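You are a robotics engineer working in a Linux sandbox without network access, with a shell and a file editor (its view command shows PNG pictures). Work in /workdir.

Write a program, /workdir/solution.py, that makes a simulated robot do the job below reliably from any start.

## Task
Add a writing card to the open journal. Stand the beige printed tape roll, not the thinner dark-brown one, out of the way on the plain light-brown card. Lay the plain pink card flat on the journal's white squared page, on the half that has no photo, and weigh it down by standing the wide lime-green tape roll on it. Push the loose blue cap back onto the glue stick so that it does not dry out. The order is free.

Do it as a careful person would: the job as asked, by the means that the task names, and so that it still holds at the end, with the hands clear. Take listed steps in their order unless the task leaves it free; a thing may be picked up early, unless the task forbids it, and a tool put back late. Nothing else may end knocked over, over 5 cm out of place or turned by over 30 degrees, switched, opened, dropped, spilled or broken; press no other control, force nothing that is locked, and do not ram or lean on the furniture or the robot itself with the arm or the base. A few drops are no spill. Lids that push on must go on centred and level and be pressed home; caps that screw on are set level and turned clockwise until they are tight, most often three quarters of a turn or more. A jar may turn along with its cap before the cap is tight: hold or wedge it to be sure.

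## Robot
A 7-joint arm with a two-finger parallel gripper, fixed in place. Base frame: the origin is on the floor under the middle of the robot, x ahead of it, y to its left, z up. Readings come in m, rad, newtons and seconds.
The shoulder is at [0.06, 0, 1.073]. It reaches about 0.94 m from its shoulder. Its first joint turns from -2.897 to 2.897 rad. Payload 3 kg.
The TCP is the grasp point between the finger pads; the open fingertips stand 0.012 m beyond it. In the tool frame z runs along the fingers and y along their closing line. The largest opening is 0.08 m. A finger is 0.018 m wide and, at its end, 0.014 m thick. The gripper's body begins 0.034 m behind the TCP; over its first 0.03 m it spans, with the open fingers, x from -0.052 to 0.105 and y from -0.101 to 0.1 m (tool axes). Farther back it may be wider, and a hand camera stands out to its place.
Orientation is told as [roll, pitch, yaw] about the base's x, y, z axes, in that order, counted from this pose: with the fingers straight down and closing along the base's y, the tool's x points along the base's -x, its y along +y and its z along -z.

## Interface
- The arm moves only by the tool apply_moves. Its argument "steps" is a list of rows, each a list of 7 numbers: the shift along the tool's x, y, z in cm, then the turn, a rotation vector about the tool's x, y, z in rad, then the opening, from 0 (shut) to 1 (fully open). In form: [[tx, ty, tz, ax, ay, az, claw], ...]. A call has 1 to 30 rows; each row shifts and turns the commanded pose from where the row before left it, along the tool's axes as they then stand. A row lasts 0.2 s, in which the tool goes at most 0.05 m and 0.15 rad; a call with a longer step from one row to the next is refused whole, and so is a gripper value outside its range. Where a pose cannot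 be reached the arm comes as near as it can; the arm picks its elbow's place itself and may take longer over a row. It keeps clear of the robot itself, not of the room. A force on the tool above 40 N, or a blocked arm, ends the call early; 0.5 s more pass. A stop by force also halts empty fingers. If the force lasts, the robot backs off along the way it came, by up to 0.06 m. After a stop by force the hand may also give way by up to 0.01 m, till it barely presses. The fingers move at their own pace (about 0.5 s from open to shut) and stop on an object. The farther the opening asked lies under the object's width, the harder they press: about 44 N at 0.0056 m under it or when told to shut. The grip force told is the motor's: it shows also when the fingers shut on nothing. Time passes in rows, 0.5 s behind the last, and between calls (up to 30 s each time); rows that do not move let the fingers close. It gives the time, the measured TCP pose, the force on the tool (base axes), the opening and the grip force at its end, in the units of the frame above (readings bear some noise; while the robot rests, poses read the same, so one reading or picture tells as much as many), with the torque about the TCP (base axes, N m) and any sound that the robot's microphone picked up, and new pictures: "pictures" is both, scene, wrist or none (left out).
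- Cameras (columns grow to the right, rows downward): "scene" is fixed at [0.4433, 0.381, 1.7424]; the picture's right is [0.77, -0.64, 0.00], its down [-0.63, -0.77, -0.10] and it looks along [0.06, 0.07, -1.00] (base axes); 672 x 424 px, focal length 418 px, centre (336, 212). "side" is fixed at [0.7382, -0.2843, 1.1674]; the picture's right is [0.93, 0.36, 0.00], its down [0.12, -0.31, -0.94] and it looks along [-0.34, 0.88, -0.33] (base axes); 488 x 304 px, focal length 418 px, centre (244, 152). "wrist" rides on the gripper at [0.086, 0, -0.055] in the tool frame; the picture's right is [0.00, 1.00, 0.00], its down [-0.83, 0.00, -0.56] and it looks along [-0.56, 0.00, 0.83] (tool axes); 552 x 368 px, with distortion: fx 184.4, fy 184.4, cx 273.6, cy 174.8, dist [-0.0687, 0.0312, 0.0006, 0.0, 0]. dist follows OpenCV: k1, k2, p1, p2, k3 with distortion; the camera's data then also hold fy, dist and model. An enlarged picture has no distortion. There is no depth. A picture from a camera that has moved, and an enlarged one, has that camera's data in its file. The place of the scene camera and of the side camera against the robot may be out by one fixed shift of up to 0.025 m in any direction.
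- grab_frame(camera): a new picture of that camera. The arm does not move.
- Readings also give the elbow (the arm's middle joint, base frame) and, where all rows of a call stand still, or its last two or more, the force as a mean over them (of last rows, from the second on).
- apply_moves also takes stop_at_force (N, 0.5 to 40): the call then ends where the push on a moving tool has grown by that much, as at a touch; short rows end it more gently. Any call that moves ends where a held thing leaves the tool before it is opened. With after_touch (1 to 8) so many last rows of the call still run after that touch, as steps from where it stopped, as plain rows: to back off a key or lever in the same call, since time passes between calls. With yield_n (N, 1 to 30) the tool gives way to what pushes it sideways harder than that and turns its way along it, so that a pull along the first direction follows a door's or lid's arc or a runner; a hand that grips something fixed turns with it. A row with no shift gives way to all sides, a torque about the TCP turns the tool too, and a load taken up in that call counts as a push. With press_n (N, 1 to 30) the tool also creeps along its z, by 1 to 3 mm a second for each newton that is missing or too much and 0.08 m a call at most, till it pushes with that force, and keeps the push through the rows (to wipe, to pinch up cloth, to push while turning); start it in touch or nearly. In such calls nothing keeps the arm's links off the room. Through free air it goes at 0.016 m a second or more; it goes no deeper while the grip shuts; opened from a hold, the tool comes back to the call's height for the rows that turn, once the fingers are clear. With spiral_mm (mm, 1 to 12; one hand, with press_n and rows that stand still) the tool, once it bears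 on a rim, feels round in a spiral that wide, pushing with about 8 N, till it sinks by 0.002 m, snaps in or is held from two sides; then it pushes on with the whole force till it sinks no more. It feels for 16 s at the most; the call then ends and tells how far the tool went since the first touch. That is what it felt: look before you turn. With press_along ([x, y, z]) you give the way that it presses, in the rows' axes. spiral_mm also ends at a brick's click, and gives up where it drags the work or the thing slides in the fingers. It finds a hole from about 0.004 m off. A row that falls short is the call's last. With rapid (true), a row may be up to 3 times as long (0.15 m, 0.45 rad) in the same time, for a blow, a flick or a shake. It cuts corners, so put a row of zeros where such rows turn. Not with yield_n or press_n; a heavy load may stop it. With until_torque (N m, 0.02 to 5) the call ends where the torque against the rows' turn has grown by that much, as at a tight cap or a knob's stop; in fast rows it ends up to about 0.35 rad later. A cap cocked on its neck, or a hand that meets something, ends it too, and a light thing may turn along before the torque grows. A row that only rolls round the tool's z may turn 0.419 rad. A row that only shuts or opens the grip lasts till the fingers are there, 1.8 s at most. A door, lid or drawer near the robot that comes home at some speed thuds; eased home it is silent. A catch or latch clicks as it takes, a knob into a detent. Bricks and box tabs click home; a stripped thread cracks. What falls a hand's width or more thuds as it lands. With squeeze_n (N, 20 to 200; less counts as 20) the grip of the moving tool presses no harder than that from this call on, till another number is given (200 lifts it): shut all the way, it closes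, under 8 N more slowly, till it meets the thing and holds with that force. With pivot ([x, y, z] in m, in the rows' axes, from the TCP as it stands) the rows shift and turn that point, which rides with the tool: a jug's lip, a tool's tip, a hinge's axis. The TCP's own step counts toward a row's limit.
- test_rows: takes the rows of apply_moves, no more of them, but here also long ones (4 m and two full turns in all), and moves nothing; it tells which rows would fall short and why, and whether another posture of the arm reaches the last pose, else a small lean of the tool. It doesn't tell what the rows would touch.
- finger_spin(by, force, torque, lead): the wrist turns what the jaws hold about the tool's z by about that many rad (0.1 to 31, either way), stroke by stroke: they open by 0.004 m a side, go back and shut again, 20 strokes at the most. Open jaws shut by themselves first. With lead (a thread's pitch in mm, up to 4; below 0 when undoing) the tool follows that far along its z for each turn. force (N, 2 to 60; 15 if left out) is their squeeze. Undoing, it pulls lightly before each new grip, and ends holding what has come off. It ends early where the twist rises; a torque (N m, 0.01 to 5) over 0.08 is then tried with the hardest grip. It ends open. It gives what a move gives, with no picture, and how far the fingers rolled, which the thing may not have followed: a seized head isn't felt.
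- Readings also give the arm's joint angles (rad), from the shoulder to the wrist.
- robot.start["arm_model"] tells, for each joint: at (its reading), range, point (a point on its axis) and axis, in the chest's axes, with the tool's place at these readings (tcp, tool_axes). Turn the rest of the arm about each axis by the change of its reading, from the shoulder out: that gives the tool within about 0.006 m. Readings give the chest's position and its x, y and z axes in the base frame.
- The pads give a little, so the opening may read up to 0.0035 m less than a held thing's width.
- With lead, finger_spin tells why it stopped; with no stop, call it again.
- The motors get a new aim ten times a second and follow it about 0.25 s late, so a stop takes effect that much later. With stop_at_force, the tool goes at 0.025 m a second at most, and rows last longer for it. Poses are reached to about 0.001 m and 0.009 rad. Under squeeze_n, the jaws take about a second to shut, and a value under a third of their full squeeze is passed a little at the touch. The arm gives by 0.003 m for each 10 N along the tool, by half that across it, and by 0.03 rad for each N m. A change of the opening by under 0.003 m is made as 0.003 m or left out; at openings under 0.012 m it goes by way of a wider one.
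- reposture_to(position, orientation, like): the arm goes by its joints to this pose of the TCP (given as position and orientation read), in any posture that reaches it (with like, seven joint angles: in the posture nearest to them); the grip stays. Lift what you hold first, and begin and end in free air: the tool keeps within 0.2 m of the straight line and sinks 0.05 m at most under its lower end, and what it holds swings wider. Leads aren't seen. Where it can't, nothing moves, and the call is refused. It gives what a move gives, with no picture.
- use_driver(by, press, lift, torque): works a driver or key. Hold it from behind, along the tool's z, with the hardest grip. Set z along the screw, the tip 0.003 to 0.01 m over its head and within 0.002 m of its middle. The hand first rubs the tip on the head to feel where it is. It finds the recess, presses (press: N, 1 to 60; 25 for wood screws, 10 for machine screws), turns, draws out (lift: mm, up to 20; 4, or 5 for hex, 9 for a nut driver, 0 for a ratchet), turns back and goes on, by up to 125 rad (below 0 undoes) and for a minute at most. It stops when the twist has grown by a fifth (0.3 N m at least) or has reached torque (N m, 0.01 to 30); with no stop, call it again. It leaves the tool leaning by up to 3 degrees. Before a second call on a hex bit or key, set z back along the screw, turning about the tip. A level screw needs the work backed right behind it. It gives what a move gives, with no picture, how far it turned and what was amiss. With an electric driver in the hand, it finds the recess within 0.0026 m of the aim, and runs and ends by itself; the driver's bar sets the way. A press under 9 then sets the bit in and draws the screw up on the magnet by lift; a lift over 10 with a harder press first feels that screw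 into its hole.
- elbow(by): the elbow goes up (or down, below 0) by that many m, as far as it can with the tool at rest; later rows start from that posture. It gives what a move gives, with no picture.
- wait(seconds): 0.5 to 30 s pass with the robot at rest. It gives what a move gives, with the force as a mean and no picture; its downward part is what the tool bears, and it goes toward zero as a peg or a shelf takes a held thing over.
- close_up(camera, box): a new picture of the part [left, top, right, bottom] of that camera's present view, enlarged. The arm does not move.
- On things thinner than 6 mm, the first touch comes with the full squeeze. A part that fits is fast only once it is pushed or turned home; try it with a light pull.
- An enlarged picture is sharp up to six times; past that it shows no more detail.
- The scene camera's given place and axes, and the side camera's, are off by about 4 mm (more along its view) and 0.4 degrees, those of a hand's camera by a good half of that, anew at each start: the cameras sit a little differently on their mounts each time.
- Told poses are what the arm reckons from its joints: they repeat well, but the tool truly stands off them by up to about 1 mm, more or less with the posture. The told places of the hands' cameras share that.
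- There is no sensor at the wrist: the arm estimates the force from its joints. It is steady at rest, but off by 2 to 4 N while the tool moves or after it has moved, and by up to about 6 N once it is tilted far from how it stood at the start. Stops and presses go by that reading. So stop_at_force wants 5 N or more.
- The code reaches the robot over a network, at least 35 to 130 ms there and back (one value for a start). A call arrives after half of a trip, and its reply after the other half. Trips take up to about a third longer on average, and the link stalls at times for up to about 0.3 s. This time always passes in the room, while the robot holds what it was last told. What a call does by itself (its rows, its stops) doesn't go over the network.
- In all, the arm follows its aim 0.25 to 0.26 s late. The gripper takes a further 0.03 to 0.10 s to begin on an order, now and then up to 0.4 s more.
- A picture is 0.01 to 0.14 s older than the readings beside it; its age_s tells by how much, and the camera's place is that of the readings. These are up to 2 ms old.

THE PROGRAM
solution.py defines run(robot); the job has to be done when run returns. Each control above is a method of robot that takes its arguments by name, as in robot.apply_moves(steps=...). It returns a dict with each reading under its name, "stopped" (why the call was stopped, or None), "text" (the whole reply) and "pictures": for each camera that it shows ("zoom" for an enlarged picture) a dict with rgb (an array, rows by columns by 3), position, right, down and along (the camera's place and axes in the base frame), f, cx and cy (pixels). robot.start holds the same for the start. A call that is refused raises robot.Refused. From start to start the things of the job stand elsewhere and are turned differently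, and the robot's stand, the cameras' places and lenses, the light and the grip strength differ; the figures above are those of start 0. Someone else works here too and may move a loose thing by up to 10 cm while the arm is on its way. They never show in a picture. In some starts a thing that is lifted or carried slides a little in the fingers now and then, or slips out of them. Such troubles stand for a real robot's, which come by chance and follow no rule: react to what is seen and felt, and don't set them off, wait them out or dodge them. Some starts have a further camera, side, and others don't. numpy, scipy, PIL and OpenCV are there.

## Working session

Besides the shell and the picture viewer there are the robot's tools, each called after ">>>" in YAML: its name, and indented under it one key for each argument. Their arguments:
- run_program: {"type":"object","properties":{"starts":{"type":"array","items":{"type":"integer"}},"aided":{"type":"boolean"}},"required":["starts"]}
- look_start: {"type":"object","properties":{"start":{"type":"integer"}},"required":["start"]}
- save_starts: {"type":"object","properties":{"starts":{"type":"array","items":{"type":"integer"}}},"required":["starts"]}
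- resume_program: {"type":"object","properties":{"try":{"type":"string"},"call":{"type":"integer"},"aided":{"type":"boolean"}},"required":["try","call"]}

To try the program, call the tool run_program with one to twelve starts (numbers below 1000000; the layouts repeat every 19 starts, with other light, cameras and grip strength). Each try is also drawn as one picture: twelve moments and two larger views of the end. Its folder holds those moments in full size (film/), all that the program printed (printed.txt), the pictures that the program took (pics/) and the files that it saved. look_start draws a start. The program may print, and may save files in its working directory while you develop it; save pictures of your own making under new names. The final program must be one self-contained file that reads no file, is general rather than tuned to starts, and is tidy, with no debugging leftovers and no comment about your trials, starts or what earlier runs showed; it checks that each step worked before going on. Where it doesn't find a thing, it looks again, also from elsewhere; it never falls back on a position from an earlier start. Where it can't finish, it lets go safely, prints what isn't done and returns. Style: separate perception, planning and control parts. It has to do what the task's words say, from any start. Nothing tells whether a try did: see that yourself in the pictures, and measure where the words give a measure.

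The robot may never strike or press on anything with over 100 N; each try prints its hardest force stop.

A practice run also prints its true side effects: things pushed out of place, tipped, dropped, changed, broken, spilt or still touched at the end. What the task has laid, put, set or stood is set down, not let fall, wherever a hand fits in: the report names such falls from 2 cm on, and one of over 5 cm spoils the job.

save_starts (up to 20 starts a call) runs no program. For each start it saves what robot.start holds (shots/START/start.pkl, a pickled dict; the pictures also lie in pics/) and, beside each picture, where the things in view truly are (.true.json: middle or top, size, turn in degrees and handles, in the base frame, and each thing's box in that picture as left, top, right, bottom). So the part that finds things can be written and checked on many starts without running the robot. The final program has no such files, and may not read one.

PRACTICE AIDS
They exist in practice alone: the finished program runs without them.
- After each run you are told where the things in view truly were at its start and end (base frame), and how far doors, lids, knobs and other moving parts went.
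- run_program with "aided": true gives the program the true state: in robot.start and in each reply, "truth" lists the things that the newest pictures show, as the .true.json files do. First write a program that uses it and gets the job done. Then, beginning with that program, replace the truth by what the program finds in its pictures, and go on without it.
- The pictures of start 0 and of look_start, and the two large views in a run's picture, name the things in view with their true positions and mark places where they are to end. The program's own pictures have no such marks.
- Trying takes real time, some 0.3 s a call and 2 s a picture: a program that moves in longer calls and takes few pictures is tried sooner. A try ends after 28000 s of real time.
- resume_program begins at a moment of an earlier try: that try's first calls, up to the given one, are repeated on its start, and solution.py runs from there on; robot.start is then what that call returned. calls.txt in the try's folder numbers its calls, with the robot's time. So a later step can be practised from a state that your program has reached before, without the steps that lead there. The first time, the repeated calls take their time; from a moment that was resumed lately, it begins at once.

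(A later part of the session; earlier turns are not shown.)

>>> run_program:
  starts: [400,401,402,403]
  aided: true

```text
start 400: the program ran to its end; ended at 70 s after 44 calls; force stops 0; side effects: none; picture: runs/046_start400/film.png
truly, at the start (base frame, m): vintage label tape roll middle [0.451, 0.713, 0.767], turned -31.0 degrees; kraft journalling card middle [0.327, 0.509, 0.75], turned -103.0 degrees; pink journalling card middle [0.363, 0.333, 0.75], turned -77.0 degrees; squared page lower half top [0.471, 0.699, 0.754], turned 2.0 degrees; wide lime tape roll middle [0.209, 0.731, 0.766], turned 157.0 degrees; glue stick middle [0.757, 0.387, 0.79], turned 154.0 degrees; black journal pen middle [0.106, 0.547, 0.755], turned 2.0 degrees; pen cap middle [0.16, 0.549, 0.756], turned 2.0 degrees; beach sticker photo middle [-0.007, 0.616, 0.751], turned 0.0 degrees; meadow sticker photo middle [0.077, 0.616, 0.751], turned 0.0 degrees
truly, at the end (base frame, m): vintage label tape roll middle [0.451, 0.713, 0.767], turned -31.0 degrees; kraft journalling card middle [0.327, 0.509, 0.75], turned -103.0 degrees; pink journalling card middle [0.363, 0.333, 0.75], turned -77.0 degrees; squared page lower half top [0.471, 0.699, 0.754], turned 2.0 degrees; wide lime tape roll middle [0.209, 0.731, 0.766], turned 157.0 degrees; glue stick middle [0.757, 0.387, 0.79], turned 154.0 degrees; glue cap middle [0.691, 0.461, 0.764], turned -28.0 degrees; double-sided tape roll middle [0.838, 0.588, 0.754], turned -93.0 degrees; small kraft tape roll middle [0.723, 0.66, 0.756], turned -78.0 degrees; playground photo middle [0.808, 0.661, 0.751], its own corners [[0.78, 0.599, 0.751], [0.856, 0.613, 0.751], [0.835, 0.723, 0.751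], [0.76, 0.709, 0.751]], 100% lying open; botanical book page middle [0.828, 0.658, 0.75], its own corners [[0.79, 0.57, 0.75], [0.908, 0.605, 0.75], [0.866, 0.747, 0.75], [0.748, 0.712, 0.75]], 100% lying open; bead page marker middle [0.537, 0.643, 0.755], turned to 0.4 degrees (shut -100.0, open 100.0); black tape roll middle [0.717, 0.719, 0.756], turned -125.0 degrees; bead page marker middle [0.521, 0.642, 0.755], turned to 0.4 degrees (shut -100.0, open 100.0); navy tape roll middle [0.794, 0.715, 0.757], turned 16.0 degrees; poem page middle [0.906, 0.685, 0.751], its own corners [[0.795, 0.633, 0.751], [0.935, 0.566, 0.75], [1.015, 0.737, 0.763], [0.878, 0.805, 0.75]], 100% lying open
truly, parts that move: bead page marker turns from -100 (shut) to 100 (open) degrees: 0.4 at the start, 0.4 to 0.4 on the way, 0.4 at the end; bead page marker turns from -100 (shut) to 100 (open) degrees: 0.4 at the start, 0.4 to 0.4 on the way, 0.4 at the end; squared page turns from 0 (shut) to 180 (open) degrees: 180 at the start, 180 to 180 on the way, 180 at the end; journal front cover turns from 0 (shut) to 180 (open) degrees: 180 at the start, 180 to 180 on the way, 180 at the end; checked page turns from 0 (shut) to 180 (open) degrees: -0 at the start, -0 to -0 on the way, -0 at the end; tea-stained page turns from 0 (shut) to 180 (open) degrees: -0 at the start, -0 to -0 on the way, -0 at the end; blue page turns from 0 (shut) to 180 (open) degrees: -0 at the start, -0 to -0 on the way, -0 at the end; wallet flap turns from 179 (shut) to 0 (open) degrees: -0 at the start, -0 to -0 on the way, -0 at the end
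#44 None {'heard': 'thud'}
n fetch_cap
    self.carry("cap", raised(put, 0.015))
    ~~~~~~~~~~^^^^^^^^^^^^^^^^^^^^^^^^^^^
  File "solution.py", line 1841, in g
    L(n,*[x for x in a if isinstance(x,str)]); r=f(self,*a,**k)
                                                 ~^^^^^^^^^^^^^
  File "solution.py", line 1513, in carry
    self.arm.go(*poses[1:])
    ~~~~~~~~~~~^^^^^^^^^^^^
  File "solution.py", line 1032, in go
    stopped = self.send(self.rows(route, step, turn_step))
  File "solution.py", line 1024, in send
    raise Setback("it slipped out of the fingers")
<run_path>.Setback: it slipped out of the fingers

card [-360.8  121. ] -79 lime [403.1 139.5] beige [ 199.6 -131.3] |

start 401: the program ran to its end; ended at 179 s after 128 calls; force stops 0; side effects: none; picture: runs/046_start401/film.png
truly, at the start (base frame, m): vintage label tape roll middle [0.649, -0.458, 0.767], turned 104.0 degrees; kraft journalling card middle [0.313, -0.299, 0.75], turned 146.0 degrees; pink journalling card middle [0.264, -0.472, 0.75], turned 48.0 degrees; squared page lower half top [0.649, -0.471, 0.754], turned -88.0 degrees; wide lime tape roll middle [0.681, -0.209, 0.766], turned 67.0 degrees; glue stick middle [0.209, -0.78, 0.79], turned 90.0 degrees
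truly, at the end (base frame, m): vintage label tape roll middle [0.649, -0.458, 0.767], turned 104.0 degrees; kraft journalling card middle [0.313, -0.299, 0.75], turned 146.0 degrees; pink journalling card middle [0.264, -0.472, 0.75], turned 48.0 degrees; squared page lower half top [0.649, -0.471, 0.754], turned -88.0 degrees; wide lime tape roll middle [0.681, -0.209, 0.766], turned 67.0 degrees; glue stick middle [0.208, -0.78, 0.79], turned 90.0 degrees; glue cap middle [0.208, -0.78, 0.829], turned -109.0 degrees; double-sided tape roll middle [0.538, -0.838, 0.754], turned 177.0 degrees; small kraft tape roll middle [0.61, -0.723, 0.756], turned -168.0 degrees; playground photo middle [0.611, -0.808, 0.751], its own corners [[0.549, -0.78, 0.751], [0.563, -0.856, 0.751], [0.673, -0.835, 0.751], [0.659, -0.76, 0.751]], 100% lying open; botanical book page middle [0.608, -0.828, 0.75], its own corners [[0.52, -0.79, 0.75], [0.555, -0.908, 0.75], [0.697, -0.866, 0.75], [0.662, -0.748, 0.75]], 100% lying open
truly, parts that move: bead page marker turns from -100 (shut) to 100 (open) degrees: 0.4 at the start, 0.4 to 0.4 on the way, 0.4 at the end; squared page turns from 0 (shut) to 180 (open) degrees: 180 at the start, 180 to 180 on the way, 180 at the end; journal front cover turns from 0 (shut) to 180 (open) degrees: 180 at the start, 180 to 180 on the way, 180 at the end; checked page turns from 0 (shut) to 180 (open) degrees: -0 at the start, -0 to -0 on the way, -0 at the end; tea-stained page turns from 0 (shut) to 180 (open) degrees: -0 at the start, -0 to -0 on the way, -0 at the end; blue page turns from 0 (shut) to 180 (open) degrees: -0 at the start, -0 to -0 on the way, -0 at the end; bead page marker turns from -100 (shut) to 100 (open) degrees: 0.4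 at the start, 0.4 to 0.4 on the way, 0.4 at the end; bead page marker turns from -100 (shut) to 100 (open) degrees: 0.4 at the start, 0.4 to 0.4 on the way, 0.4 at the end
drop
[0.209, -0.78, 0.83] 0
follows False
#122 30 {'heard': 'snap'}
True
card [-384.7   12.5] -44 lime [425.8 247.7] beige [ 330.1 -170.8] |

start 402: the program ran to its end; ended at 162 s after 120 calls; force stops 0; side effects: none; picture: runs/046_start402/film.png
truly, at the start (base frame, m): vintage label tape roll middle [0.631, 0.505, 0.767], turned -54.0 degrees; kraft journalling card middle [0.302, 0.394, 0.75], turned 59.0 degrees; pink journalling card middle [0.405, 0.268, 0.75], turned 140.0 degrees; squared page lower half top [0.651, 0.48, 0.754], turned -43.0 degrees; wide lime tape roll middle [0.488, 0.687, 0.766], turned 112.0 degrees; glue stick middle [0.774, -0.098, 0.79], turned 30.0 degrees; glue cap middle [0.636, 0.198, 0.764], turned -45.0 degrees
truly, at the end (base frame, m): vintage label tape roll middle [0.631, 0.505, 0.767], turned -54.0 degrees; kraft journalling card middle [0.302, 0.394, 0.75], turned 59.0 degrees; pink journalling card middle [0.49, 0.226, 0.75], turned 140.0 degrees; squared page lower half top [0.651, 0.48, 0.754], turned -43.0 degrees; wide lime tape roll middle [0.488, 0.687, 0.766], turned 112.0 degrees; glue stick middle [0.773, -0.097, 0.79], turned 30.0 degrees; glue cap middle [0.773, -0.097, 0.829], turned -73.0 degrees; double-sided tape roll middle [0.832, 0.141, 0.754], turned -138.0 degrees; botanical book page middle [0.874, 0.198, 0.75], its own corners [[0.785, 0.162, 0.75], [0.893, 0.104, 0.75], [0.963, 0.234, 0.75], [0.856, 0.293, 0.75]], 100% lying open; playground photo middle [0.862, 0.215, 0.751],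 its own corners [[0.799, 0.19, 0.751], [0.862, 0.147, 0.751], [0.925, 0.239, 0.751], [0.862, 0.282, 0.751]], 100% lying open; poem page middle [0.949, 0.162, 0.751], its own corners [[0.833, 0.204, 0.751], [0.884, 0.057, 0.75], [1.062, 0.121, 0.763], [1.013, 0.267, 0.75]], 100% lying open; small kraft tape roll middle [0.802, 0.274, 0.756], turned -123.0 degrees; navy tape roll middle [0.89, 0.262, 0.757], turned -29.0 degrees; charcoal tape roll middle [0.936, 0.241, 0.761], turned 18.0 degrees; peach paper sheet middle [0.949, 0.231, 0.75], its own corners [[0.844, 0.195, 0.75], [0.959, 0.121, 0.75], [1.053, 0.267, 0.75], [0.938, 0.341, 0.75]], 100% lying open; scalloped note card middle [0.947, 0.26, 0.751], its own corners [[0.908, 0.262, 0.751], [0.964, 0.226, 0.751], [0.985, 0.259, 0.75], [0.929, 0.294, 0.751]], 100% lying open
truly, parts that move: bead page marker turns from -100 (shut) to 100 (open) degrees: 0.4 at the start, 0.4 to 0.4 on the way, 0.4 at the end; squared page turns from 0 (shut) to 180 (open) degrees: 180 at the start, 180 to 180 on the way, 180 at the end; journal front cover turns from 0 (shut) to 180 (open) degrees: 180 at the start, 180 to 180 on the way, 180 at the end; checked page turns from 0 (shut) to 180 (open) degrees: -0 at the start, -0 to -0 on the way, -0 at the end; tea-stained page turns from 0 (shut) to 180 (open) degrees: -0 at the start, -0 to -0 on the way, -0 at the end; blue page turns from 0 (shut) to 180 (open) degrees: -0 at the start, -0 to -0 on the way, -0 at the end; bead page marker turns from -100 (shut) to 100 (open) degrees: 0.4 at the start, 0.4 to 0.4 on the way, 0.4 at the end; bead page marker turns from -100 (shut) to 100 (open) degrees: 0.4 at the start, 0.4 to 0.4 on the way, 0.4 at the end
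drop
[0.774, -0.098, 0.83] 0
follows False
#113 30 {'heard': 'snap'}
True
card [-322.8   35.8] 3 lime [362.8 225.3] beige [ 304.9 -164.9] |

start 403: the program ran to its end; ended at 146 s after 109 calls; force stops 0; side effects: none; picture: runs/046_start403/film.png
truly, at the start (base frame, m): vintage label tape roll middle [0.485, 0.699, 0.767], turned 112.0 degrees; kraft journalling card middle [0.322, 0.464, 0.75], turned 156.0 degrees; pink journalling card middle [0.44, 0.406, 0.75], turned 154.0 degrees; squared page lower half top [0.471, 0.699, 0.754], turned 2.0 degrees; wide lime tape roll middle [0.209, 0.731, 0.766], turned 157.0 degrees; glue stick middle [0.726, 0.291, 0.79], turned -9.0 degrees
truly, at the end (base frame, m): vintage label tape roll middle [0.485, 0.699, 0.767], turned 112.0 degrees; kraft journalling card middle [0.322, 0.464, 0.75], turned 156.0 degrees; pink journalling card middle [0.505, 0.332, 0.75], turned 154.0 degrees; squared page lower half top [0.471, 0.699, 0.754], turned 2.0 degrees; wide lime tape roll middle [0.209, 0.731, 0.766], turned 157.0 degrees; glue stick middle [0.725, 0.29, 0.79], turned -9.0 degrees; glue cap middle [0.725, 0.29, 0.829], turned -11.0 degrees; double-sided tape roll middle [0.838, 0.588, 0.754], turned -93.0 degrees; small kraft tape roll middle [0.723, 0.66, 0.756], turned -78.0 degrees; bead page marker middle [0.537, 0.643, 0.755], turned to 0.4 degrees (shut -100.0, open 100.0); bead page marker middle [0.521, 0.642, 0.755], turned to 0.4 degrees (shut -100.0, open 100.0); playground photo middle [0.808, 0.661, 0.751], its own corners [[0.78, 0.599, 0.751], [0.856, 0.613, 0.751], [0.835, 0.723, 0.751], [0.76, 0.709, 0.751]], 100% lying open; botanical book page middle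 [0.828, 0.658, 0.75], its own corners [[0.79, 0.57, 0.75], [0.908, 0.605, 0.75], [0.866, 0.747, 0.75], [0.748, 0.712, 0.75]], 100% lying open
truly, parts that move: squared page turns from 0 (shut) to 180 (open) degrees: 180 at the start, 180 to 180 on the way, 180 at the end; journal front cover turns from 0 (shut) to 180 (open) degrees: 180 at the start, 180 to 180 on the way, 180 at the end; checked page turns from 0 (shut) to 180 (open) degrees: -0 at the start, -0 to -0 on the way, -0 at the end; tea-stained page turns from 0 (shut) to 180 (open) degrees: -0 at the start, -0 to -0 on the way, -0 at the end; blue page turns from 0 (shut) to 180 (open) degrees: -0 at the start, -0 to -0 on the way, -0 at the end; wallet flap turns from 179 (shut) to 0 (open) degrees: -0 at the start, -0 to -0 on the way, -0 at the end; bead page marker turns from -100 (shut) to 100 (open) degrees: 0.4 at the start, 0.4 to 0.4 on the way, 0.4 at the end; bead page marker turns from -100 (shut) to 100 (open) degrees: 0.4 at the start, 0.4 to 0.4 on the way, 0.4 at the end
drop
[0.726, 0.291, 0.83] 0
follows False
#103 30 {'heard': 'snap'}
True
card [-291.7   41. ] -28 lime [333.1 219.6] beige [ 228.  -170.7] |
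```

```bash
cd /workdir && ls && cat build.sh && wc -l src/*.py && cat dev/y7.py && cat dev/y6.py
```

```text
build.sh
dev
mont.py
pics
runs
shots
solution.py
src
start0
summ.py
view
#!/bin/bash
# build.sh [dev]: concatenate src/*.py into solution.py (dev adds the logging harness)
cd /workdir; python3 - "$1" <<'P'
import glob,sys
s='\n\n\n'.join(open(f).read().strip('\n') for f in sorted(glob.glob('src/*.py')))+'\n'
open('dev/prog.py','w').write(s)
if sys.argv[1]=='dev': s+=open('dev/tail.py').read()
open('solution.py','w').write(s); compile(s,'solution.py','exec'); print(s.count('\n'),'lines')
P
  119 src/00_head.py
  458 src/10_percept.py
  393 src/20_plan.py
  144 src/30_control.py
  203 src/40_observer.py
  473 src/50_job.py
 1790 total
def _run(robot):
    job=Job(robot); eye=job.eye; arm=job.arm; m=job.model
    job.prepare()
    ob=lambda:job.obstacles('cap','pink card','brown card')
    def tip():
        for _ in range(3):
            cap=eye.locate('cap')
            if cap.lying: return
            take,put=plan_righting(m,cap,-UP,HOLDS['cap'],eye.edge,ob(),eye.clutter_map())
            job.take('cap',take); job.carry('cap',put); job.set_down('cap',put); job.straighten()
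    job.attempt(tip,2)
    cap=eye.locate('cap'); stick=eye.locate('glue stick')
    rng=np.random.default_rng(int(abs(stick.position[0])*1e4))
    a=bearing(stick.position-cap.position)+rng.uniform(-1,1)
    spot=cap.position+0.042*heading(a)
    def bring():
        eye.locate('glue stick')
        take,put=job.plan_move('glue stick',spot); job.take('glue stick',take); job.put_back=None
        arm.go(raised(arm.pose,0.003),raised(Pose(put.position,take.axes),0.003),step=0.008); job.set_down('glue stick',Pose(put.position,take.axes)); job.stand_clear()
    job.attempt(bring,2)
    builtins.print('lying',cap.lying,'gap',round(gap(eye.locate('cap').position,eye.locate('glue stick').position),3))
    g=Goal('cap',job.stick_is_capped,job.cap_stick,None)
    builtins.print(job.attempt(lambda:job.achieve(g)))
    g=Goal('home',job.stick_is_home,lambda:job.shift_stick(job.stick_home),None)
    builtins.print(job.attempt(lambda:job.achieve(g)),job.stick_home,job.stick_is_capped())
def _run(robot):
    job=Job(robot); eye=job.eye; arm=job.arm; m=job.model
    job.prepare()
    cap=eye.locate('cap'); stick=eye.locate('glue stick')
    rng=np.random.default_rng(int(abs(stick.position[0])*1e4))
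    a=bearing(stick.position-cap.position)+rng.uniform(-1,1)
    spot=cap.position+0.031*heading(a)
    def bring():
        eye.locate('glue stick')
        take,put=job.plan_move('glue stick',spot); job.take('glue stick',take); job.put_back=None
        arm.go(raised(arm.pose,0.003),raised(Pose(put.position,take.axes),0.003),step=0.008); job.set_down('glue stick',Pose(put.position,take.axes)); job.stand_clear()
    job.attempt(bring,2)
    builtins.print('gap',round(gap(eye.locate('cap').position,eye.locate('glue stick').position),3))
    g=Goal('cap',job.stick_is_capped,job.cap_stick,None)
    builtins.print(job.attempt(lambda:job.achieve(g)))
    g=Goal('home',job.stick_is_home,lambda:job.shift_stick(job.stick_home),None)
    builtins.print(job.attempt(lambda:job.achieve(g)),job.stick_home,job.stick_is_capped())
```

```bash
cd /workdir && cat src/50_job.py
```

```text
# ---------------------------------------------------------------- the job

Goal = namedtuple("Goal", "words is_done do needs")
Hold = namedtuple("Hold", "height opening squeeze")     # the TCP over the thing's foot; the opening to take it with
HOLDS = {"beige roll": Hold(0.019, 0.08, 30), "lime roll": Hold(0.025, 0.08, 30),
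         "cap": Hold(0.02, 0.055, 40), "glue stick": Hold(0.055, 0.055, 25),
         "capped stick": Hold(STICK_SHOULDER + 0.02, 0.055, 40)}
PARTS = {"capped stick": ("glue stick", "cap")}
HELD_CAP = Cylinder(0.008, 0.02)        # as much of it as surely hides the stick from the hand's camera
CARRY_HEIGHT = 0.03                     # of a carried thing over the desk, where nothing is in its way
ATTEMPTS = 5


class Job:
    def __init__(self, robot):
        self.arm = Arm(robot)
        self.eye = Observer(self.arm)
        self.model = self.arm.model
        self.put_back = None            # sets down what is in the hand
        self.grip_error = 0.0           # by how much it is held higher than planned
        self.lime_home = None           # where it stood before it was lifted
        self.stick_home = None          # where it stood before it had to make room
        self.cap_handled = False        # since then it may have fallen on its head, or onto the stick
        self.cap_fast = False
        self.lost_at = {}               # where things should have been when the hand came down on them
        self.bad_grips = {name: [] for name in HOLDS}
        self.bad_grabs = []

    def run(self):
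        beige = Goal("stand the beige tape roll on the light-brown card",
                     lambda: self.stands_on_card("beige roll", "brown card"),
                     lambda: self.stand_on_card("beige roll", "brown card"), None)
        card = Goal("lay the pink card on the free half of the page", self.card_is_laid, self.lay_card, None)
        lime = Goal("stand the lime tape roll on the pink card",
                    lambda: self.stands_on_card("lime roll", "pink card"),
                    lambda: self.stand_on_card("lime roll", "pink card"), card)
        cap = Goal("push the cap onto the glue stick", self.stick_is_capped, self.cap_stick, None)
        stick = Goal("put the glue stick back in its place", self.stick_is_home,
                     lambda: self.shift_stick(self.stick_home), None)
        undone = goals = [beige, card, lime, cap, stick]
        self.prepare()
        for _ in range(3):
            failed = []
            for goal in undone:
                if goal.needs in failed or not self.attempt(lambda: self.achieve(goal)):
                    failed.append(goal)
            undone = [goal for goal in goals if not self.attempt(goal.is_done, 2)]
            if not undone:
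                break
        self.attempt(self.stand_clear, 2)
        for goal in undone:
            print("Not done:", goal.words)
        if not undone:
            print("All done.")

    def attempt(self, action, attempts=ATTEMPTS):
        """What the action returns; after a setback the hand is freed and the action is tried again."""
        for _ in range(attempts):
            try:
                return action()
            except SETBACKS as setback:
                print("Setback:", setback)
                self.recover()
        return None

    @staticmethod
    def achieve(goal):
        if not goal.is_done():
            goal.do()
            if not goal.is_done():
                raise Setback(f"the try to {goal.words} did not work out")
        return True

    def recover(self):
        """Set down what the hand holds, in its place or else right below, and lift the hand clear."""
        for step in (self.put_back, self.lower_load):
            if step and self.arm.holding:
                self.try_once(step)
        self.try_once(lambda: self.arm.open(max(self.arm.opening, min(self.arm.width + 0.01, MAX_OPENING), 0.04)))
        self.try_once(self.stand_clear)
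        self.try_once(self.straighten)

    @staticmethod
    def try_once(action):
        try:
            action()
        except SETBACKS as setback:
            print("Setback:", setback)

    def lower_load(self):
        self.arm.ease(Pose(at_height(self.arm.pose.position, self.eye.desk + FINGERTIP), self.arm.pose.axes))

    def stand_clear(self):
        pose = self.arm.pose
        rise = self.eye.desk + HEADROOM + 0.03 + depth_below(pose.axes, hand_boxes(MAX_OPENING)) - pose.position[2]
        if rise > 0:
            self.arm.shift(rise * UP, step=0.02)

    def straighten(self):
        """If the arm has wound itself up, lift the hand well clear and bring the arm into a plain posture."""
        joints, pose = self.arm.reading["joint angles"], self.arm.pose
        if abs(joints[2]) + abs(joints[4]) > 1.0:
            self.try_once(lambda: self.arm.go(Pose(at_height(pose.position, self.eye.desk + 0.25), pose.axes)))
            plain = self.model.from_polar([0.55, self.model.azimuth(pose.position), self.eye.desk + 0.28, 0, 0, 0])
            self.arm.reposture(plain, self.model.plain_posture(plain))

    def obstacles(self, *without):
        return obstacle_points(self.eye.places, without)

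    def mind_stick(self, *places):
        """The glue stick is easily knocked over: before low work near it, see that it still stands where it did."""
        stick = self.eye.places.get(self.stick_name())
        if stick and any(gap(stick.position, place.position) < 0.3 for place in places):
            self.try_once(lambda: self.eye.locate(self.stick_name()))

    def stick_name(self):
        return "capped stick" if self.cap_fast else "glue stick"

    # -- getting ready

    def prepare(self):
        self.attempt(lambda: self.eye.calibrate_camera("pink card"))
        for name in ("brown card", "page", "beige roll", "lime roll", "cap", "glue stick"):
            self.attempt(lambda: self.eye.locate(name), 1)
        self.attempt(self.feel_desk)

    def feel_desk(self):
        card = self.eye.locate("pink card")
        descent = plan_descent(self.model, card.position + FINGERTIP * UP, 0.0, 0.03, self.obstacles("pink card"))
        if descent is None:
            raise Setback("the hand has no room to touch the desk")
        self.arm.opening = 0.03
        self.eye.hover(raised(descent[1], 0.05))
        self.touch(descent[1], 0.012)
        self.eye.correct_height(self.arm.pose.position[2] - FINGERTIP)
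        self.stand_clear()

    def touch(self, pose, doubt):
        """Bring the fingertips lightly down on a surface, whose height is known within a doubt."""
        self.arm.approach(raised(pose, doubt))
        if not self.arm.ease(raised(pose, -doubt)):
            raise Setback("the fingers met no ground")

    # -- standing things

    def plan_move(self, name, target, *around_target):
        """Poses to take a cylinder and to stand it on a point."""
        hold, source = HOLDS[name], self.eye.places[name].position
        ignored = (name, "page", "pink card", "brown card", *PARTS.get(name, ()))
        return plan_transfer(self.model, source + hold.height * UP, target + hold.height * UP, hold.opening,
                             self.obstacles(*ignored), self.obstacles(*ignored, *around_target), self.bad_grips[name])

    def take(self, name, pose):
        """Grip a cylinder, looking at it from above and again from between the fingers.

        If these close looks lost it before and yet it had not moved, they only count where they find it."""
        hold, cylinder, known = HOLDS[name], CYLINDERS[name], self.eye.places[name]
        misled = name in self.lost_at and gap(self.lost_at.pop(name), known.position) < 0.003
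        self.arm.opening = hold.opening
        self.eye.hover(raised(pose, cylinder.height + 0.015))
        try:
            for _ in range(2):
                seen = self.eye.glance(name)
                if seen and seen.lying == known.lying and gap(seen.position, pose.position) < 0.006:
                    pose = Pose(at_height(seen.position, pose.position[2]), pose.axes)
                elif not misled:
                    self.lost_at[name] = known.position
                    raise Setback(f"the {name} has moved")
                self.arm.approach(pose)
            self.arm.shut(hold.squeeze)
            if abs(self.arm.width - 2 * cylinder.radius) > 0.004:
                self.arm.open(hold.opening)
                raise Setback(f"the fingers missed the {name}")
        except Setback:
            self.bad_grips[name].append(pose.axes)
            raise
        self.grip_error = self.arm.pose.position[2] - pose.position[2]
        self.put_back = lambda: self.set_down(name, pose)

    def carry(self, name, pose):
        """Bring the held cylinder over a pose, as low as is free."""
        hold, cylinder = HOLDS[name], CYLINDERS[name]
        reach = cylinder.radius + 0.01
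        boxes = hand_boxes(2 * cylinder.radius) + [((-reach, -reach, -0.01), (reach, reach, hold.height))]
        lowest = max(self.eye.desk + CARRY_HEIGHT + hold.height, pose.position[2] + 0.02)
        poses = plan_carry(self.model, self.arm.pose, pose, boxes, self.obstacles(name), lowest)
        self.arm.go(poses[0], step=0.015)
        self.arm.go(*poses[1:])
        if self.arm.width < 2 * cylinder.radius - 0.008:
            self.arm.holding = False
            raise Setback(f"the {name} slipped out of the fingers")

    def set_down(self, name, pose):
        if gap(self.arm.pose.position, pose.position) > 0.015:
            self.carry(name, pose)
        self.arm.go(Pose(at_height(pose.position, self.arm.pose.position[2]), pose.axes))
        if self.arm.pose.position[2] < pose.position[2] + 0.018 or not self.arm.feel(raised(pose, 0.018)):
            self.arm.ease(raised(pose, self.grip_error - 0.0005))
        self.arm.open(HOLDS[name].opening)
        self.eye.places[name] = Sighting(pose.position - HOLDS[name].height * UP, 0.0, 0.0)
        self.arm.shift(0.04 * UP, step=0.015)

    def stand_on_card(self, name, card_name):
        card = self.eye.locate(card_name)
        self.mind_stick(card, self.eye.places[name])
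        roll = self.eye.locate(name)
        if name == "lime roll" and self.lime_home is None:
            self.lime_home = roll.position
        take, put = self.plan_move(name, card.position)
        self.take(name, take)
        self.carry(name, put)
        seen = self.eye.glance(card_name, held=CYLINDERS[name])
        if seen is None or gap(seen.position, card.position) > 0.012:
            raise Setback(f"the {card_name} has moved")
        self.set_down(name, Pose(seen.position + HOLDS[name].height * UP, put.axes))

    def stands_on_card(self, name, card_name):
        roll = self.eye.locate(name)
        card = self.eye.places.get(card_name)
        if card is None or gap(card.position, roll.position) > 0.03:
            return False
        card = self.eye.glance(card_name) or self.eye.locate(card_name)
        offset = np.abs((roll.position - card.position) @ turn(card.yaw * UP))[:2]
        return bool(np.all(offset + CYLINDERS[name].radius < [CARD_LENGTH / 2, CARD_WIDTH / 2]))

    # -- the pink card

    def card_is_laid(self):
        card = self.eye.locate("pink card")
        page = self.eye.places.get("page")
        if page and gap(card.position, page.position) < 0.05:
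            page = self.eye.glance("page") or page
        return page is not None and lies_at(card, card_place(page), 0.01)

    def lay_card(self):
        page = self.eye.locate("page")
        beige, lime = (self.eye.places.get(name) for name in ("beige roll", "lime roll"))
        if beige and gap(beige.position, page.position) < 0.09:
            raise Setback("the beige roll is still on the page")
        if self.lime_home is not None and lime and gap(lime.position, page.position) < 0.09:
            self.eye.locate("lime roll")
            take, put = self.plan_move("lime roll", self.lime_home)
            self.take("lime roll", take)
            self.set_down("lime roll", put)
        if gap(self.eye.places["pink card"].position, page.position) > 0.05:
            self.put_card_down(*self.pinch_card(self.bring_card_to_edge()))
        goal = card_place(self.eye.places["page"])
        self.slide_card([goal], lambda card: lies_at(card, goal, 0.008) or gap(card.position, goal.position) > 0.06,
                        "page")

    def slide_card(self, goals, outcome, *under):
        """Slide the card towards one of the goals, stroke by stroke, till outcome(card) has something to return."""
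        edge = self.eye.edge
        card = self.eye.locate("pink card")
        for _ in range(15):
            result = outcome(card)
            if result:
                return result
            obstacles = self.obstacles("pink card", *under)
            clutter = (lambda points: np.zeros(1)) if under else self.eye.clutter_map()
            strokes = plan_slide(self.model, card, goals, edge, obstacles, clutter) \
                or plan_slide(self.model, card, roomy_goals(card, edge, obstacles), edge, obstacles, clutter)
            if strokes is None:
                raise Setback("there is no free way to slide the pink card")
            self.stroke_card(strokes[0], 0.002 if under else 0.003)
            card = self.eye.glance("pink card") or self.eye.locate("pink card")
        raise Setback("the pink card does not follow the fingers")

    def stroke_card(self, stroke, depth):
        first, last = stroke_poses(stroke)
        self.arm.opening = stroke.grip.opening
        self.eye.hover(raised(first, 0.035))
        seen = self.eye.glance("pink card")
        if seen and gap(seen.position, stroke.start) < 0.005:
            self.touch(first, 0.006)
            self.arm.rub(last, depth)
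            done = np.clip(gap(self.arm.pose.position, first.position) / gap(last.position, first.position), 0, 1)
            place = stroke.start + done * (stroke.end - stroke.start)
            self.eye.places["pink card"] = Sighting(place[:3], place[3], 0.0)
        self.stand_clear()

    def bring_card_to_edge(self):
        """Slide the card till one end overhangs the desk where the hand can get at it."""
        card = self.eye.places["pink card"]
        nearest = min(edge_goals(self.model, self.eye.edge, self.bad_grabs), default=card,
                      key=lambda goal: gap(goal.position, card.position))
        self.mind_stick(card, nearest)
        self.eye.measure_edge(nearest.position)
        edge = self.eye.edge

        def grab(seen):
            return overhangs(seen, edge) and plan_grab(self.model, edge, seen.position, self.bad_grabs)

        return self.slide_card(edge_goals(self.model, edge, self.bad_grabs), grab)

    def pinch_card(self, grab):
        """Take the overhanging card by its faces and lift it; returns the hand's side and the card's free length."""
        arm, edge = self.arm, self.eye.edge
        card = self.eye.places["pink card"]
        yaw = bearing(edge.inward) + wrap(card.yaw - bearing(edge.inward), math.pi)
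        forward, axes = heading(yaw), pitched(yaw, 0, grab.side)
        length = ((card.position - edge.point) @ edge.inward + 0.009 + FINGERTIP) + CARD_LENGTH / 2
        pinch = Pose(card.position + (CARD_LENGTH / 2 - length) * forward + 0.0005 * UP, axes)
        before = Pose(pinch.position - 0.05 * forward, axes)
        arm.opening = 0.04
        self.eye.hover(Pose(before.position + 0.22 * UP, leaning(self.model.azimuth(before.position))))
        try:
            arm.reposture(raised(before, 0.22), grab.joints)
            arm.go(raised(before, 0.07))
            seen = self.eye.glance("pink card")
            if seen and gap(seen.position, card.position) < 0.005:
                arm.go(before, step=0.02)
                arm.approach(pinch)
                arm.shut(40)
        except Setback:
            self.bad_grabs.append(card.position)
            arm.go(Pose(at_height(before.position, arm.pose.position[2]), arm.pose.axes), step=0.01)
            raise
        if not arm.holding:
            raise Setback("the pink card has moved")
        self.put_back = lambda: self.put_card_down(grab.side, length)
        arm.go(raised(pinch, 0.02), step=0.007)
        arm.go(Pose(pinch.position + 0.045 * UP + 0.02 * forward, pitched(yaw, 0.25, grab.side)),
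               Pose(pinch.position + 0.095 * UP + 0.03 * forward, pitched(yaw, LAY_PITCH, grab.side)), step=0.015)
        if self.eye.glance("pink card", card.position):
            arm.holding = False
            raise Setback("the fingers missed the pink card")
        return grab.side, length

    def put_card_down(self, side, length):
        arm, page = self.arm, self.eye.places["page"]
        boxes = hand_boxes(0) + [((-CARD_WIDTH / 2, 0, 0), (CARD_WIDTH / 2, 0, length))]
        for _ in range(3):
            place = card_place(page)
            poses = plan_lay(place, side, length)
            route = plan_carry(self.model, arm.pose, poses[0], boxes, self.obstacles("pink card"),
                               poses[0].position[2] + CARRY_HEIGHT)
            arm.go(route[0], step=0.015)
            arm.go(*route[1:])
            page = self.eye.glance("page", radius=0.11) or page
            if lies_at(card_place(page), place, 0.008):
                break
        if not arm.feel(raised(poses[0], 0.008)):
            arm.ease(poses[0])
        arm.open(MAX_OPENING, 6)
        arm.go(*poses[1:], step=0.003, turn_step=0.04)
        self.eye.places["pink card"] = place
        arm.shift(0.04 * UP, step=0.015)

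    # -- the glue stick

    def stick_is_capped(self):
        return self.cap_fast and bool(self.eye.locate("capped stick"))

    def cap_stick(self):
        arm, eye = self.arm, self.eye
        stick = eye.places.get("glue stick")
        eye.places.pop("capped stick", None)
        try:
            self.seat_cap(self.fetch_cap(eye.locate("glue stick")))
        except NotFound:
            if not (self.cap_handled and stick and eye.inspect("capped stick", stick.position)):
                raise
            self.reseat_cap()
        self.cap_fast = True
        eye.places["capped stick"] = eye.places.pop("glue stick")
        eye.places.pop("cap", None)
        arm.open(HOLDS["cap"].opening)
        arm.shift(0.04 * UP, step=0.01)

    def fetch_cap(self, stick):
        """Take the cap and bring it over the stick; returns the pose in which it is to go home."""
        try:
            if self.eye.locate("cap").lying or self.cap_handled:
                self.right_cap()
            take, put = self.plan_move("cap", stick.position + STICK_SHOULDER * UP, "glue stick")
        except NoRoom:
            if gap(self.eye.places["cap"].position, stick.position) < 0.15:
                self.move_stick_aside()
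            raise
        self.take("cap", take)
        self.cap_handled = True
        self.carry("cap", raised(put, 0.015))
        return put

    def seat_cap(self, pose):
        """Lower the held cap over the stick's tip and press it on, till it snaps in or stands a light pull."""
        arm, snaps = self.arm, self.arm.snaps
        for offset in (0.0, 0.0015, -0.0015, 0.003, -0.003):
            home = self.centre_cap(raised(pose, 0.028), offset)
            arm.feel(raised(home, -0.003), step=0.0015)
            if arm.pose.position[2] < home.position[2] + 0.007:
                arm.press_home()
                if arm.snaps > snaps or self.stick_follows():
                    return
            arm.shift(0.015 * UP, step=0.005)
        raise Setback("the cap does not go home on the stick")

    def reseat_cap(self):
        """The cap has slipped onto the stick: grip it there and see that it is fast."""
        stick = self.eye.places["glue stick"] = self.eye.places["capped stick"]
        pose, _ = self.plan_move("capped stick", stick.position)
        self.take("capped stick", pose)
        if not self.stick_follows():
            self.seat_cap(pose)

    def stick_follows(self):
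        """Whether the stick comes along when the cap on it is lifted a little; both are lowered again."""
        arm, eye, pose = self.arm, self.eye, self.arm.pose
        before = eye.glance("glue stick", held=HELD_CAP) or eye.places["glue stick"]
        arm.shift(0.008 * UP, step=0.004)
        after = eye.glance("glue stick", held=HELD_CAP)
        eye.places["glue stick"] = before
        arm.ease(pose)
        return after is None or gap(after.position, before.position) > 0.003

    def move_stick_aside(self):
        """Make room for the hand at the cap."""
        stick = self.eye.locate("glue stick")
        if self.stick_home is None:
            self.stick_home = stick.position
        self.shift_stick(spot_aside(self.model, stick, self.eye.places["cap"], self.eye.edge,
                                    self.obstacles("glue stick"), self.eye.clutter_map()))

    def shift_stick(self, spot):
        """Move the stick straight to a spot; it is barely lifted, so that it cannot fall far."""
        name = self.stick_name()
        take, put = self.plan_move(name, spot)
        put = Pose(put.position, take.axes)
        self.take(name, take)
        self.put_back = None
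        self.arm.go(raised(self.arm.pose, 0.003), raised(put, 0.003), step=0.006)
        self.set_down(name, put)

    def stick_is_home(self):
        return self.stick_home is None or gap(self.eye.locate(self.stick_name()).position, self.stick_home) < 0.02

    def right_cap(self):
        """If the cap, which the hand is looking at, has fallen over, stand it on its open end again."""
        for _ in range(6):
            clutter, mouth = self.eye.clutter_map(), self.eye.cap_mouth()
            if mouth[2] < -0.5:
                return
            take, put = plan_righting(self.model, self.eye.places["cap"], mouth, HOLDS["cap"], self.eye.edge,
                                      self.obstacles("cap", "pink card", "brown card"), clutter)
            self.cap_handled = True
            self.take("cap", take)
            self.carry("cap", put)
            self.set_down("cap", put)
            self.straighten()
            self.eye.locate("cap")
        raise Setback("the cap does not come to stand")

    def centre_cap(self, pose, offset):
        """Bring the held cap over the stick, but for an offset along the camera's view; returns its pose at home."""
        arm, eye = self.arm, self.eye
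        arm.go(pose, step=0.01)
        level = turn(bearing(pose.axes[:, 1]) * UP - math.pi / 2 * UP)
        for _ in range(6):
            cap, share = fit_held_cap(eye.wrist_view(arm.pose.position - 0.008 * UP, 0.03),
                                      Pose(arm.pose.position - (HOLDS["cap"].height + self.grip_error) * UP, level))
            stick = eye.glance("glue stick", held=HELD_CAP)
            if stick is None or share < 0.3:
                raise Setback("the cap and the glue stick are not to be seen together")
            miss = stick.position + STICK_SHOULDER * UP + offset * level[:, 0] - cap
            if math.hypot(*miss[:2]) < 0.0012:
                return Pose(arm.pose.position + miss, pose.axes)
            arm.go(Pose(arm.pose.position + miss * [1, 1, 0], pose.axes), step=0.005)
        raise Setback("the cap does not come to rest over the glue stick")


def run(robot):
    Job(robot).run()
```

```bash
cd /workdir && ./build.sh dev && cat solution.py dev/y7.py > s.tmp && mv s.tmp solution.py && python3 -c "import solution" && cat dev/tail.py
```

```text
1867 lines


# ======== dev harness (not part of the final program)
import json, pickle, time, traceback, builtins
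TN={'beige roll':'vintage label tape roll','brown card':'kraft journalling card','pink card':'pink journalling card','page':'squared page lower half','lime roll':'wide lime tape roll','glue stick':'glue stick','capped stick':'glue stick','cap':'glue cap'}
LOG=open('log.txt','w'); TRUTH={}; VIEWS=[]
def L(*a): LOG.write(' '.join(str(x) for x in a)+'\n'); LOG.flush()
np.set_printoptions(precision=4,suppress=True,linewidth=200)
SB=[]; JOB=[]
def print(*a):
    L('PRINT',*a)
    if not str(a[0]).startswith('Setback'): builtins.print(*a)
    elif len(SB)<6: SB.append('#%d %s;'%(NC[0],str(a[1])[:45]))
_ji=Job.__init__
NOSIDE=True
def ji(self,robot):
    JOB.append(self); _ji(self,robot)
    if NOSIDE: self.eye.pictures={k:v for k,v in self.eye.pictures.items() if k!='side'}
Job.__init__=ji
_call=Arm.call; NC=[0]
def call(self,control,**kw):
    r=_call(self,control,**kw); NC[0]+=1
    for th in r.get('truth') or []:
        if th['name'] in TN.values():
            o=TRUTH.get(th['name']); c=th.get('centre',th.get('top'))
            if o and (np.linalg.norm(np.subtract(c,o.get('centre',o.get('top'))))>0.0025 or abs(th.get('tilt',0)-o.get('tilt',0))>1): L('   TRUE',th['name'][:9],c,th['yaw'],th.get('tilt'))
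            TRUTH[th['name']]=th
    if 'position' in r: L('  #%d'%NC[0],control[:5],len(kw.get('steps',[])),{k:v for k,v in kw.items() if k in('press_n','stop_at_force','squeeze_n')} or '','t',r['clock'],r['position'],'F',r['contact_force'],'w',r['grip_width'],'q%.1f,%.1f'%(r['joint angles'][2],r['joint angles'][4]),(r['stopped'] or '')[:100])
    else: VIEWS.append(dict(call=NC[0],pic=list(r['pictures'].values())[0],pose=tuple(self.pose),width=self.width,truth=dict(TRUTH)))
    return r
Arm.call=call
_rec=Observer.recognise
def recognise(self,view,name,near,radius,expected=None):
    s=_rec(self,view,name,near,radius,expected); t=TRUTH.get(TN[name]); VIEWS[-1].update(name=name,near=near,radius=radius,error=self.camera_error.copy())
    if s is None:
        f=find_shape(view,SHAPES[name],self.ground(near),radius,self.on_desk); L('  #%d'%NC[0],'SEE',name,'None r',radius,f and round(f[0].score,2))
    else: L('  #%d'%NC[0],'SEE',name,s.position,round(math.degrees(s.yaw),1),'score %.2f'%s.score,'LYING' if s.lying else '','' if not t else 'err %s'%((s.position-t.get('centre',t.get('top')))[:2]*1000).round(1))
    return s
Observer.recognise=recognise
def traced(cls,n,show=None):
    f=getattr(cls,n)
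    def g(self,*a,**k):
        L(n,*[x for x in a if isinstance(x,str)]); r=f(self,*a,**k)
        if show: L('  ->',show(self,r))
        return r
    setattr(cls,n,g)
for n in 'take carry set_down slide_card pinch_card put_card_down cap_stick recover'.split(): traced(Job,n)
traced(Job,'plan_move',lambda s,r:[s.model.to_polar(p).round(2) for p in r]); traced(Job,'centre_cap',lambda s,r:r.position)
traced(Observer,'locate'); traced(Observer,'calibrate_camera',lambda s,r:(s.camera_error,s.desk)); traced(Observer,'correct_height',lambda s,r:(s.camera_error,s.desk))
traced(Observer,'measure_edge',lambda s,r:(s.edge.point@s.edge.inward,math.degrees(bearing(s.edge.inward))))
_fc=fit_held_cap
def fit_held_cap(view,frame):
    p,sh=_fc(view,frame)
    t=TRUTH.get('glue cap'); L('  held cap',(p-frame.position)@frame.axes*1000,'share %.2f'%sh,t and ('err',(p+0.014*UP-t['centre'])*1000,t['tilt']))
    return p,sh
_ps=plan_slide
def plan_slide(model,*a):
    t0=time.process_time(); s=_ps(model,*a); s and L('  slide',len(s),s[0].start,s[0].end,np.round(s[0].grip,2),round(time.process_time()-t0,1)); return s
_run=run
def run(robot):
    t0=time.time()
    try: _run(robot)
    except Exception: L(traceback.format_exc()); builtins.print(traceback.format_exc()[-600:])
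    P=JOB[0].eye.places
    try:
        R=turn(P['page'].yaw*UP); f=lambda a,b:((P[a].position-P[b].position)@R*1000)[:2].round(1)
        builtins.print('card',f('pink card','page'),round(math.degrees(wrap(P['pink card'].yaw-P['page'].yaw,math.pi))),'lime',f('lime roll','pink card'),'beige',f('beige roll','brown card'),'|',*SB)
    except KeyError: builtins.print(*SB)
    L('real',time.time()-t0,'cpu',time.process_time()); pickle.dump(VIEWS,open('views.pkl','wb'))
```

>>> run_program:
  starts: [14,6]
  aided: true

```text
start 14: the program ran to its end; ended at 347 s after 229 calls; force stops 0; side effects: glue stick was pushed out of place; picture: runs/047_start14/film.png
truly, at the start (base frame, m): vintage label tape roll middle [0.65, -0.347, 0.767], turned 35.0 degrees; kraft journalling card middle [0.45, -0.229, 0.75], turned -52.0 degrees; pink journalling card middle [0.307, -0.284, 0.75], turned 82.0 degrees; squared page lower half top [0.649, -0.371, 0.754], turned -88.0 degrees; wide lime tape roll middle [0.681, -0.109, 0.766], turned 67.0 degrees; glue stick middle [0.244, -0.561, 0.79], turned 52.0 degrees; glue cap middle [0.44, -0.56, 0.764], turned -90.0 degrees
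truly, at the end (base frame, m): vintage label tape roll middle [0.65, -0.347, 0.767], turned 35.0 degrees; kraft journalling card middle [0.45, -0.229, 0.75], turned -52.0 degrees; pink journalling card middle [0.307, -0.284, 0.75], turned 82.0 degrees; squared page lower half top [0.649, -0.371, 0.754], turned -88.0 degrees; wide lime tape roll middle [0.681, -0.109, 0.766], turned 67.0 degrees; glue stick middle [0.4, -0.588, 0.79], turned 51.0 degrees; glue cap middle [0.4, -0.588, 0.829], turned 177.0 degrees; bead page marker middle [0.593, -0.437, 0.755], turned to 0.4 degrees (shut -100.0, open 100.0); small kraft tape roll middle [0.61, -0.623, 0.756], turned -168.0 degrees; double-sided tape roll middle [0.538, -0.738, 0.754], turned 177.0 degrees; bead page marker middle [0.592, -0.421, 0.755], turned to 0.4 degrees (shut -100.0, open 100.0); playground photo middle [0.611, -0.708, 0.751], its own corners [[0.549, -0.68, 0.751], [0.563, -0.756, 0.751], [0.673, -0.735, 0.751], [0.659, -0.66, 0.751]], 100% lying open; botanical book page middle [0.608, -0.728, 0.75], its own corners [[0.52, -0.69, 0.75], [0.555, -0.808, 0.75], [0.697, -0.766, 0.75], [0.662, -0.648, 0.75]], 100% lying open; black tape roll middle [0.669, -0.617, 0.756], turned 145.0 degrees; navy tape roll middle [0.665, -0.694, 0.757], turned -74.0 degrees; tea-stained page middle [0.708, -0.47, 0.756], turned to -0.0 degrees (shut 0.0, open 180.0)
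truly, parts that move: bead page marker turns from -100 (shut) to 100 (open) degrees: 0.4 at the start, 0.4 to 0.4 on the way, 0.4 at the end; bead page marker turns from -100 (shut) to 100 (open) degrees: 0.4 at the start, 0.4 to 0.4 on the way, 0.4 at the end; squared page turns from 0 (shut) to 180 (open) degrees: 180 at the start, 180 to 180 on the way, 180 at the end; journal front cover turns from 0 (shut) to 180 (open) degrees: 180 at the start, 180 to 180 on the way, 180 at the end; checked page turns from 0 (shut) to 180 (open) degrees: -0 at the start, -0 to -0 on the way, -0 at the end; tea-stained page turns from 0 (shut) to 180 (open) degrees: -0 at the start, -0 to -0 on the way, -0 at the end; blue page turns from 0 (shut) to 180 (open) degrees: -0 at the start, -0 to -0 on the way, -0 at the end; wallet flap turns from 179 (shut) to 0 (open) degrees: -0 at the start, -0 to -0 on the way, -0 at the end
lying True gap 0.043
True
True [ 0.4003 -0.5893  0.7502] True
card [-338.8   98.1] -10 lime [379.4 162.3] beige [ 196.1 -124. ] | #135 there is no clear view of the cap's end; #151 the cap has moved;

start 6: the program ran to its end; ended at 301 s after 191 calls; force stops 0; side effects: glue stick was pushed out of place; picture: runs/047_start6/film.png
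truly, at the start (base frame, m): vintage label tape roll middle [0.671, -0.399, 0.767], turned -7.0 degrees; kraft journalling card middle [0.431, -0.242, 0.75], turned 106.0 degrees; pink journalling card middle [0.32, -0.307, 0.75], turned 177.0 degrees; squared page lower half top [0.649, -0.421, 0.754], turned -88.0 degrees; wide lime tape roll middle [0.681, -0.159, 0.766], turned 67.0 degrees; glue stick middle [0.296, -0.636, 0.79], turned -10.0 degrees; pen cap middle [0.499, -0.11, 0.756], turned -88.0 degrees; black journal pen middle [0.497, -0.056, 0.755], turned -88.0 degrees; meadow sticker photo middle [0.566, -0.027, 0.751], turned -90.0 degrees; beach sticker photo middle [0.566, 0.057, 0.751], turned -90.0 degrees; floral washi strip middle [0.642, -0.03, 0.751], turned -89.0 degrees; sticker liner board middle [0.63, 0.015, 0.751], turned -90.0 degrees; vintage washi strip middle [0.642, 0.06, 0.751], turned -88.0 degrees; star washi strip middle [0.678, -0.03, 0.751], turned -91.0 degrees; navy washi strip middle [0.678, 0.06, 0.751], turned -90.0 degrees; word sticker middle [0.724, -0.04, 0.751], turned -90.0 degrees
truly, at the end (base frame, m): vintage label tape roll middle [0.671, -0.399, 0.767], turned -7.0 degrees; kraft journalling card middle [0.431, -0.242, 0.75], turned 106.0 degrees; pink journalling card middle [0.32, -0.307, 0.75], turned 177.0 degrees; squared page lower half top [0.649, -0.421, 0.754], turned -88.0 degrees; wide lime tape roll middle [0.681, -0.159, 0.766], turned 67.0 degrees; glue stick middle [0.406, -0.643, 0.79], turned -11.0 degrees; glue cap middle [0.406, -0.643, 0.829], turned 170.0 degrees; small kraft tape roll middle [0.61, -0.673, 0.756], turned -168.0 degrees; bead page marker middle [0.593, -0.488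, 0.755], turned to 0.4 degrees (shut -100.0, open 100.0); double-sided tape roll middle [0.538, -0.788, 0.754], turned 177.0 degrees; bead page marker middle [0.592, -0.471, 0.755], turned to 0.4 degrees (shut -100.0, open 100.0); playground photo middle [0.611, -0.758, 0.751], its own corners [[0.549, -0.731, 0.751], [0.563, -0.806, 0.751], [0.673, -0.785, 0.751], [0.659, -0.71, 0.751]], 100% lying open; botanical book page middle [0.608, -0.778, 0.75], its own corners [[0.52, -0.74, 0.75], [0.555, -0.858, 0.75], [0.697, -0.816, 0.75], [0.662, -0.698, 0.75]], 100% lying open; black tape roll middle [0.669, -0.667, 0.756], turned 145.0 degrees; navy tape roll middle [0.665, -0.744, 0.757], turned -74.0 degrees; blue page middle [0.708, -0.522, 0.755], turned to -0.0 degrees (shut 0.0, open 180.0)
truly, parts that move: bead page marker turns from -100 (shut) to 100 (open) degrees: 0.4 at the start, 0.4 to 0.4 on the way, 0.4 at the end; bead page marker turns from -100 (shut) to 100 (open) degrees: 0.4 at the start, 0.4 to 0.4 on the way, 0.4 at the end; squared page turns from 0 (shut) to 180 (open) degrees: 180 at the start, 180 to 180 on the way, 180 at the end; journal front cover turns from 0 (shut) to 180 (open) degrees: 180 at the start, 180 to 180 on the way, 180 at the end; checked page turns from 0 (shut) to 180 (open) degrees: -0 at the start, -0 to -0 on the way, -0 at the end; tea-stained page turns from 0 (shut) to 180 (open) degrees: -0 at the start, -0 to -0 on the way, -0 at the end; blue page turns from 0 (shut) to 180 (open) degrees: -0 at the start, -0 to -0 on the way, -0 at the end; wallet flap turns from 179 (shut) to 0 (open) degrees: -0 at the start, -0 to -0 on the way, -0 at the end
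lying True gap 0.043
True
True [ 0.4069 -0.6426  0.7508] True
card [-324.3  126.9] 85 lime [365.9 134.2] beige [ 234.2 -165.4] | #99 there is no clear view of the cap's end; #115 the cap has moved;
```

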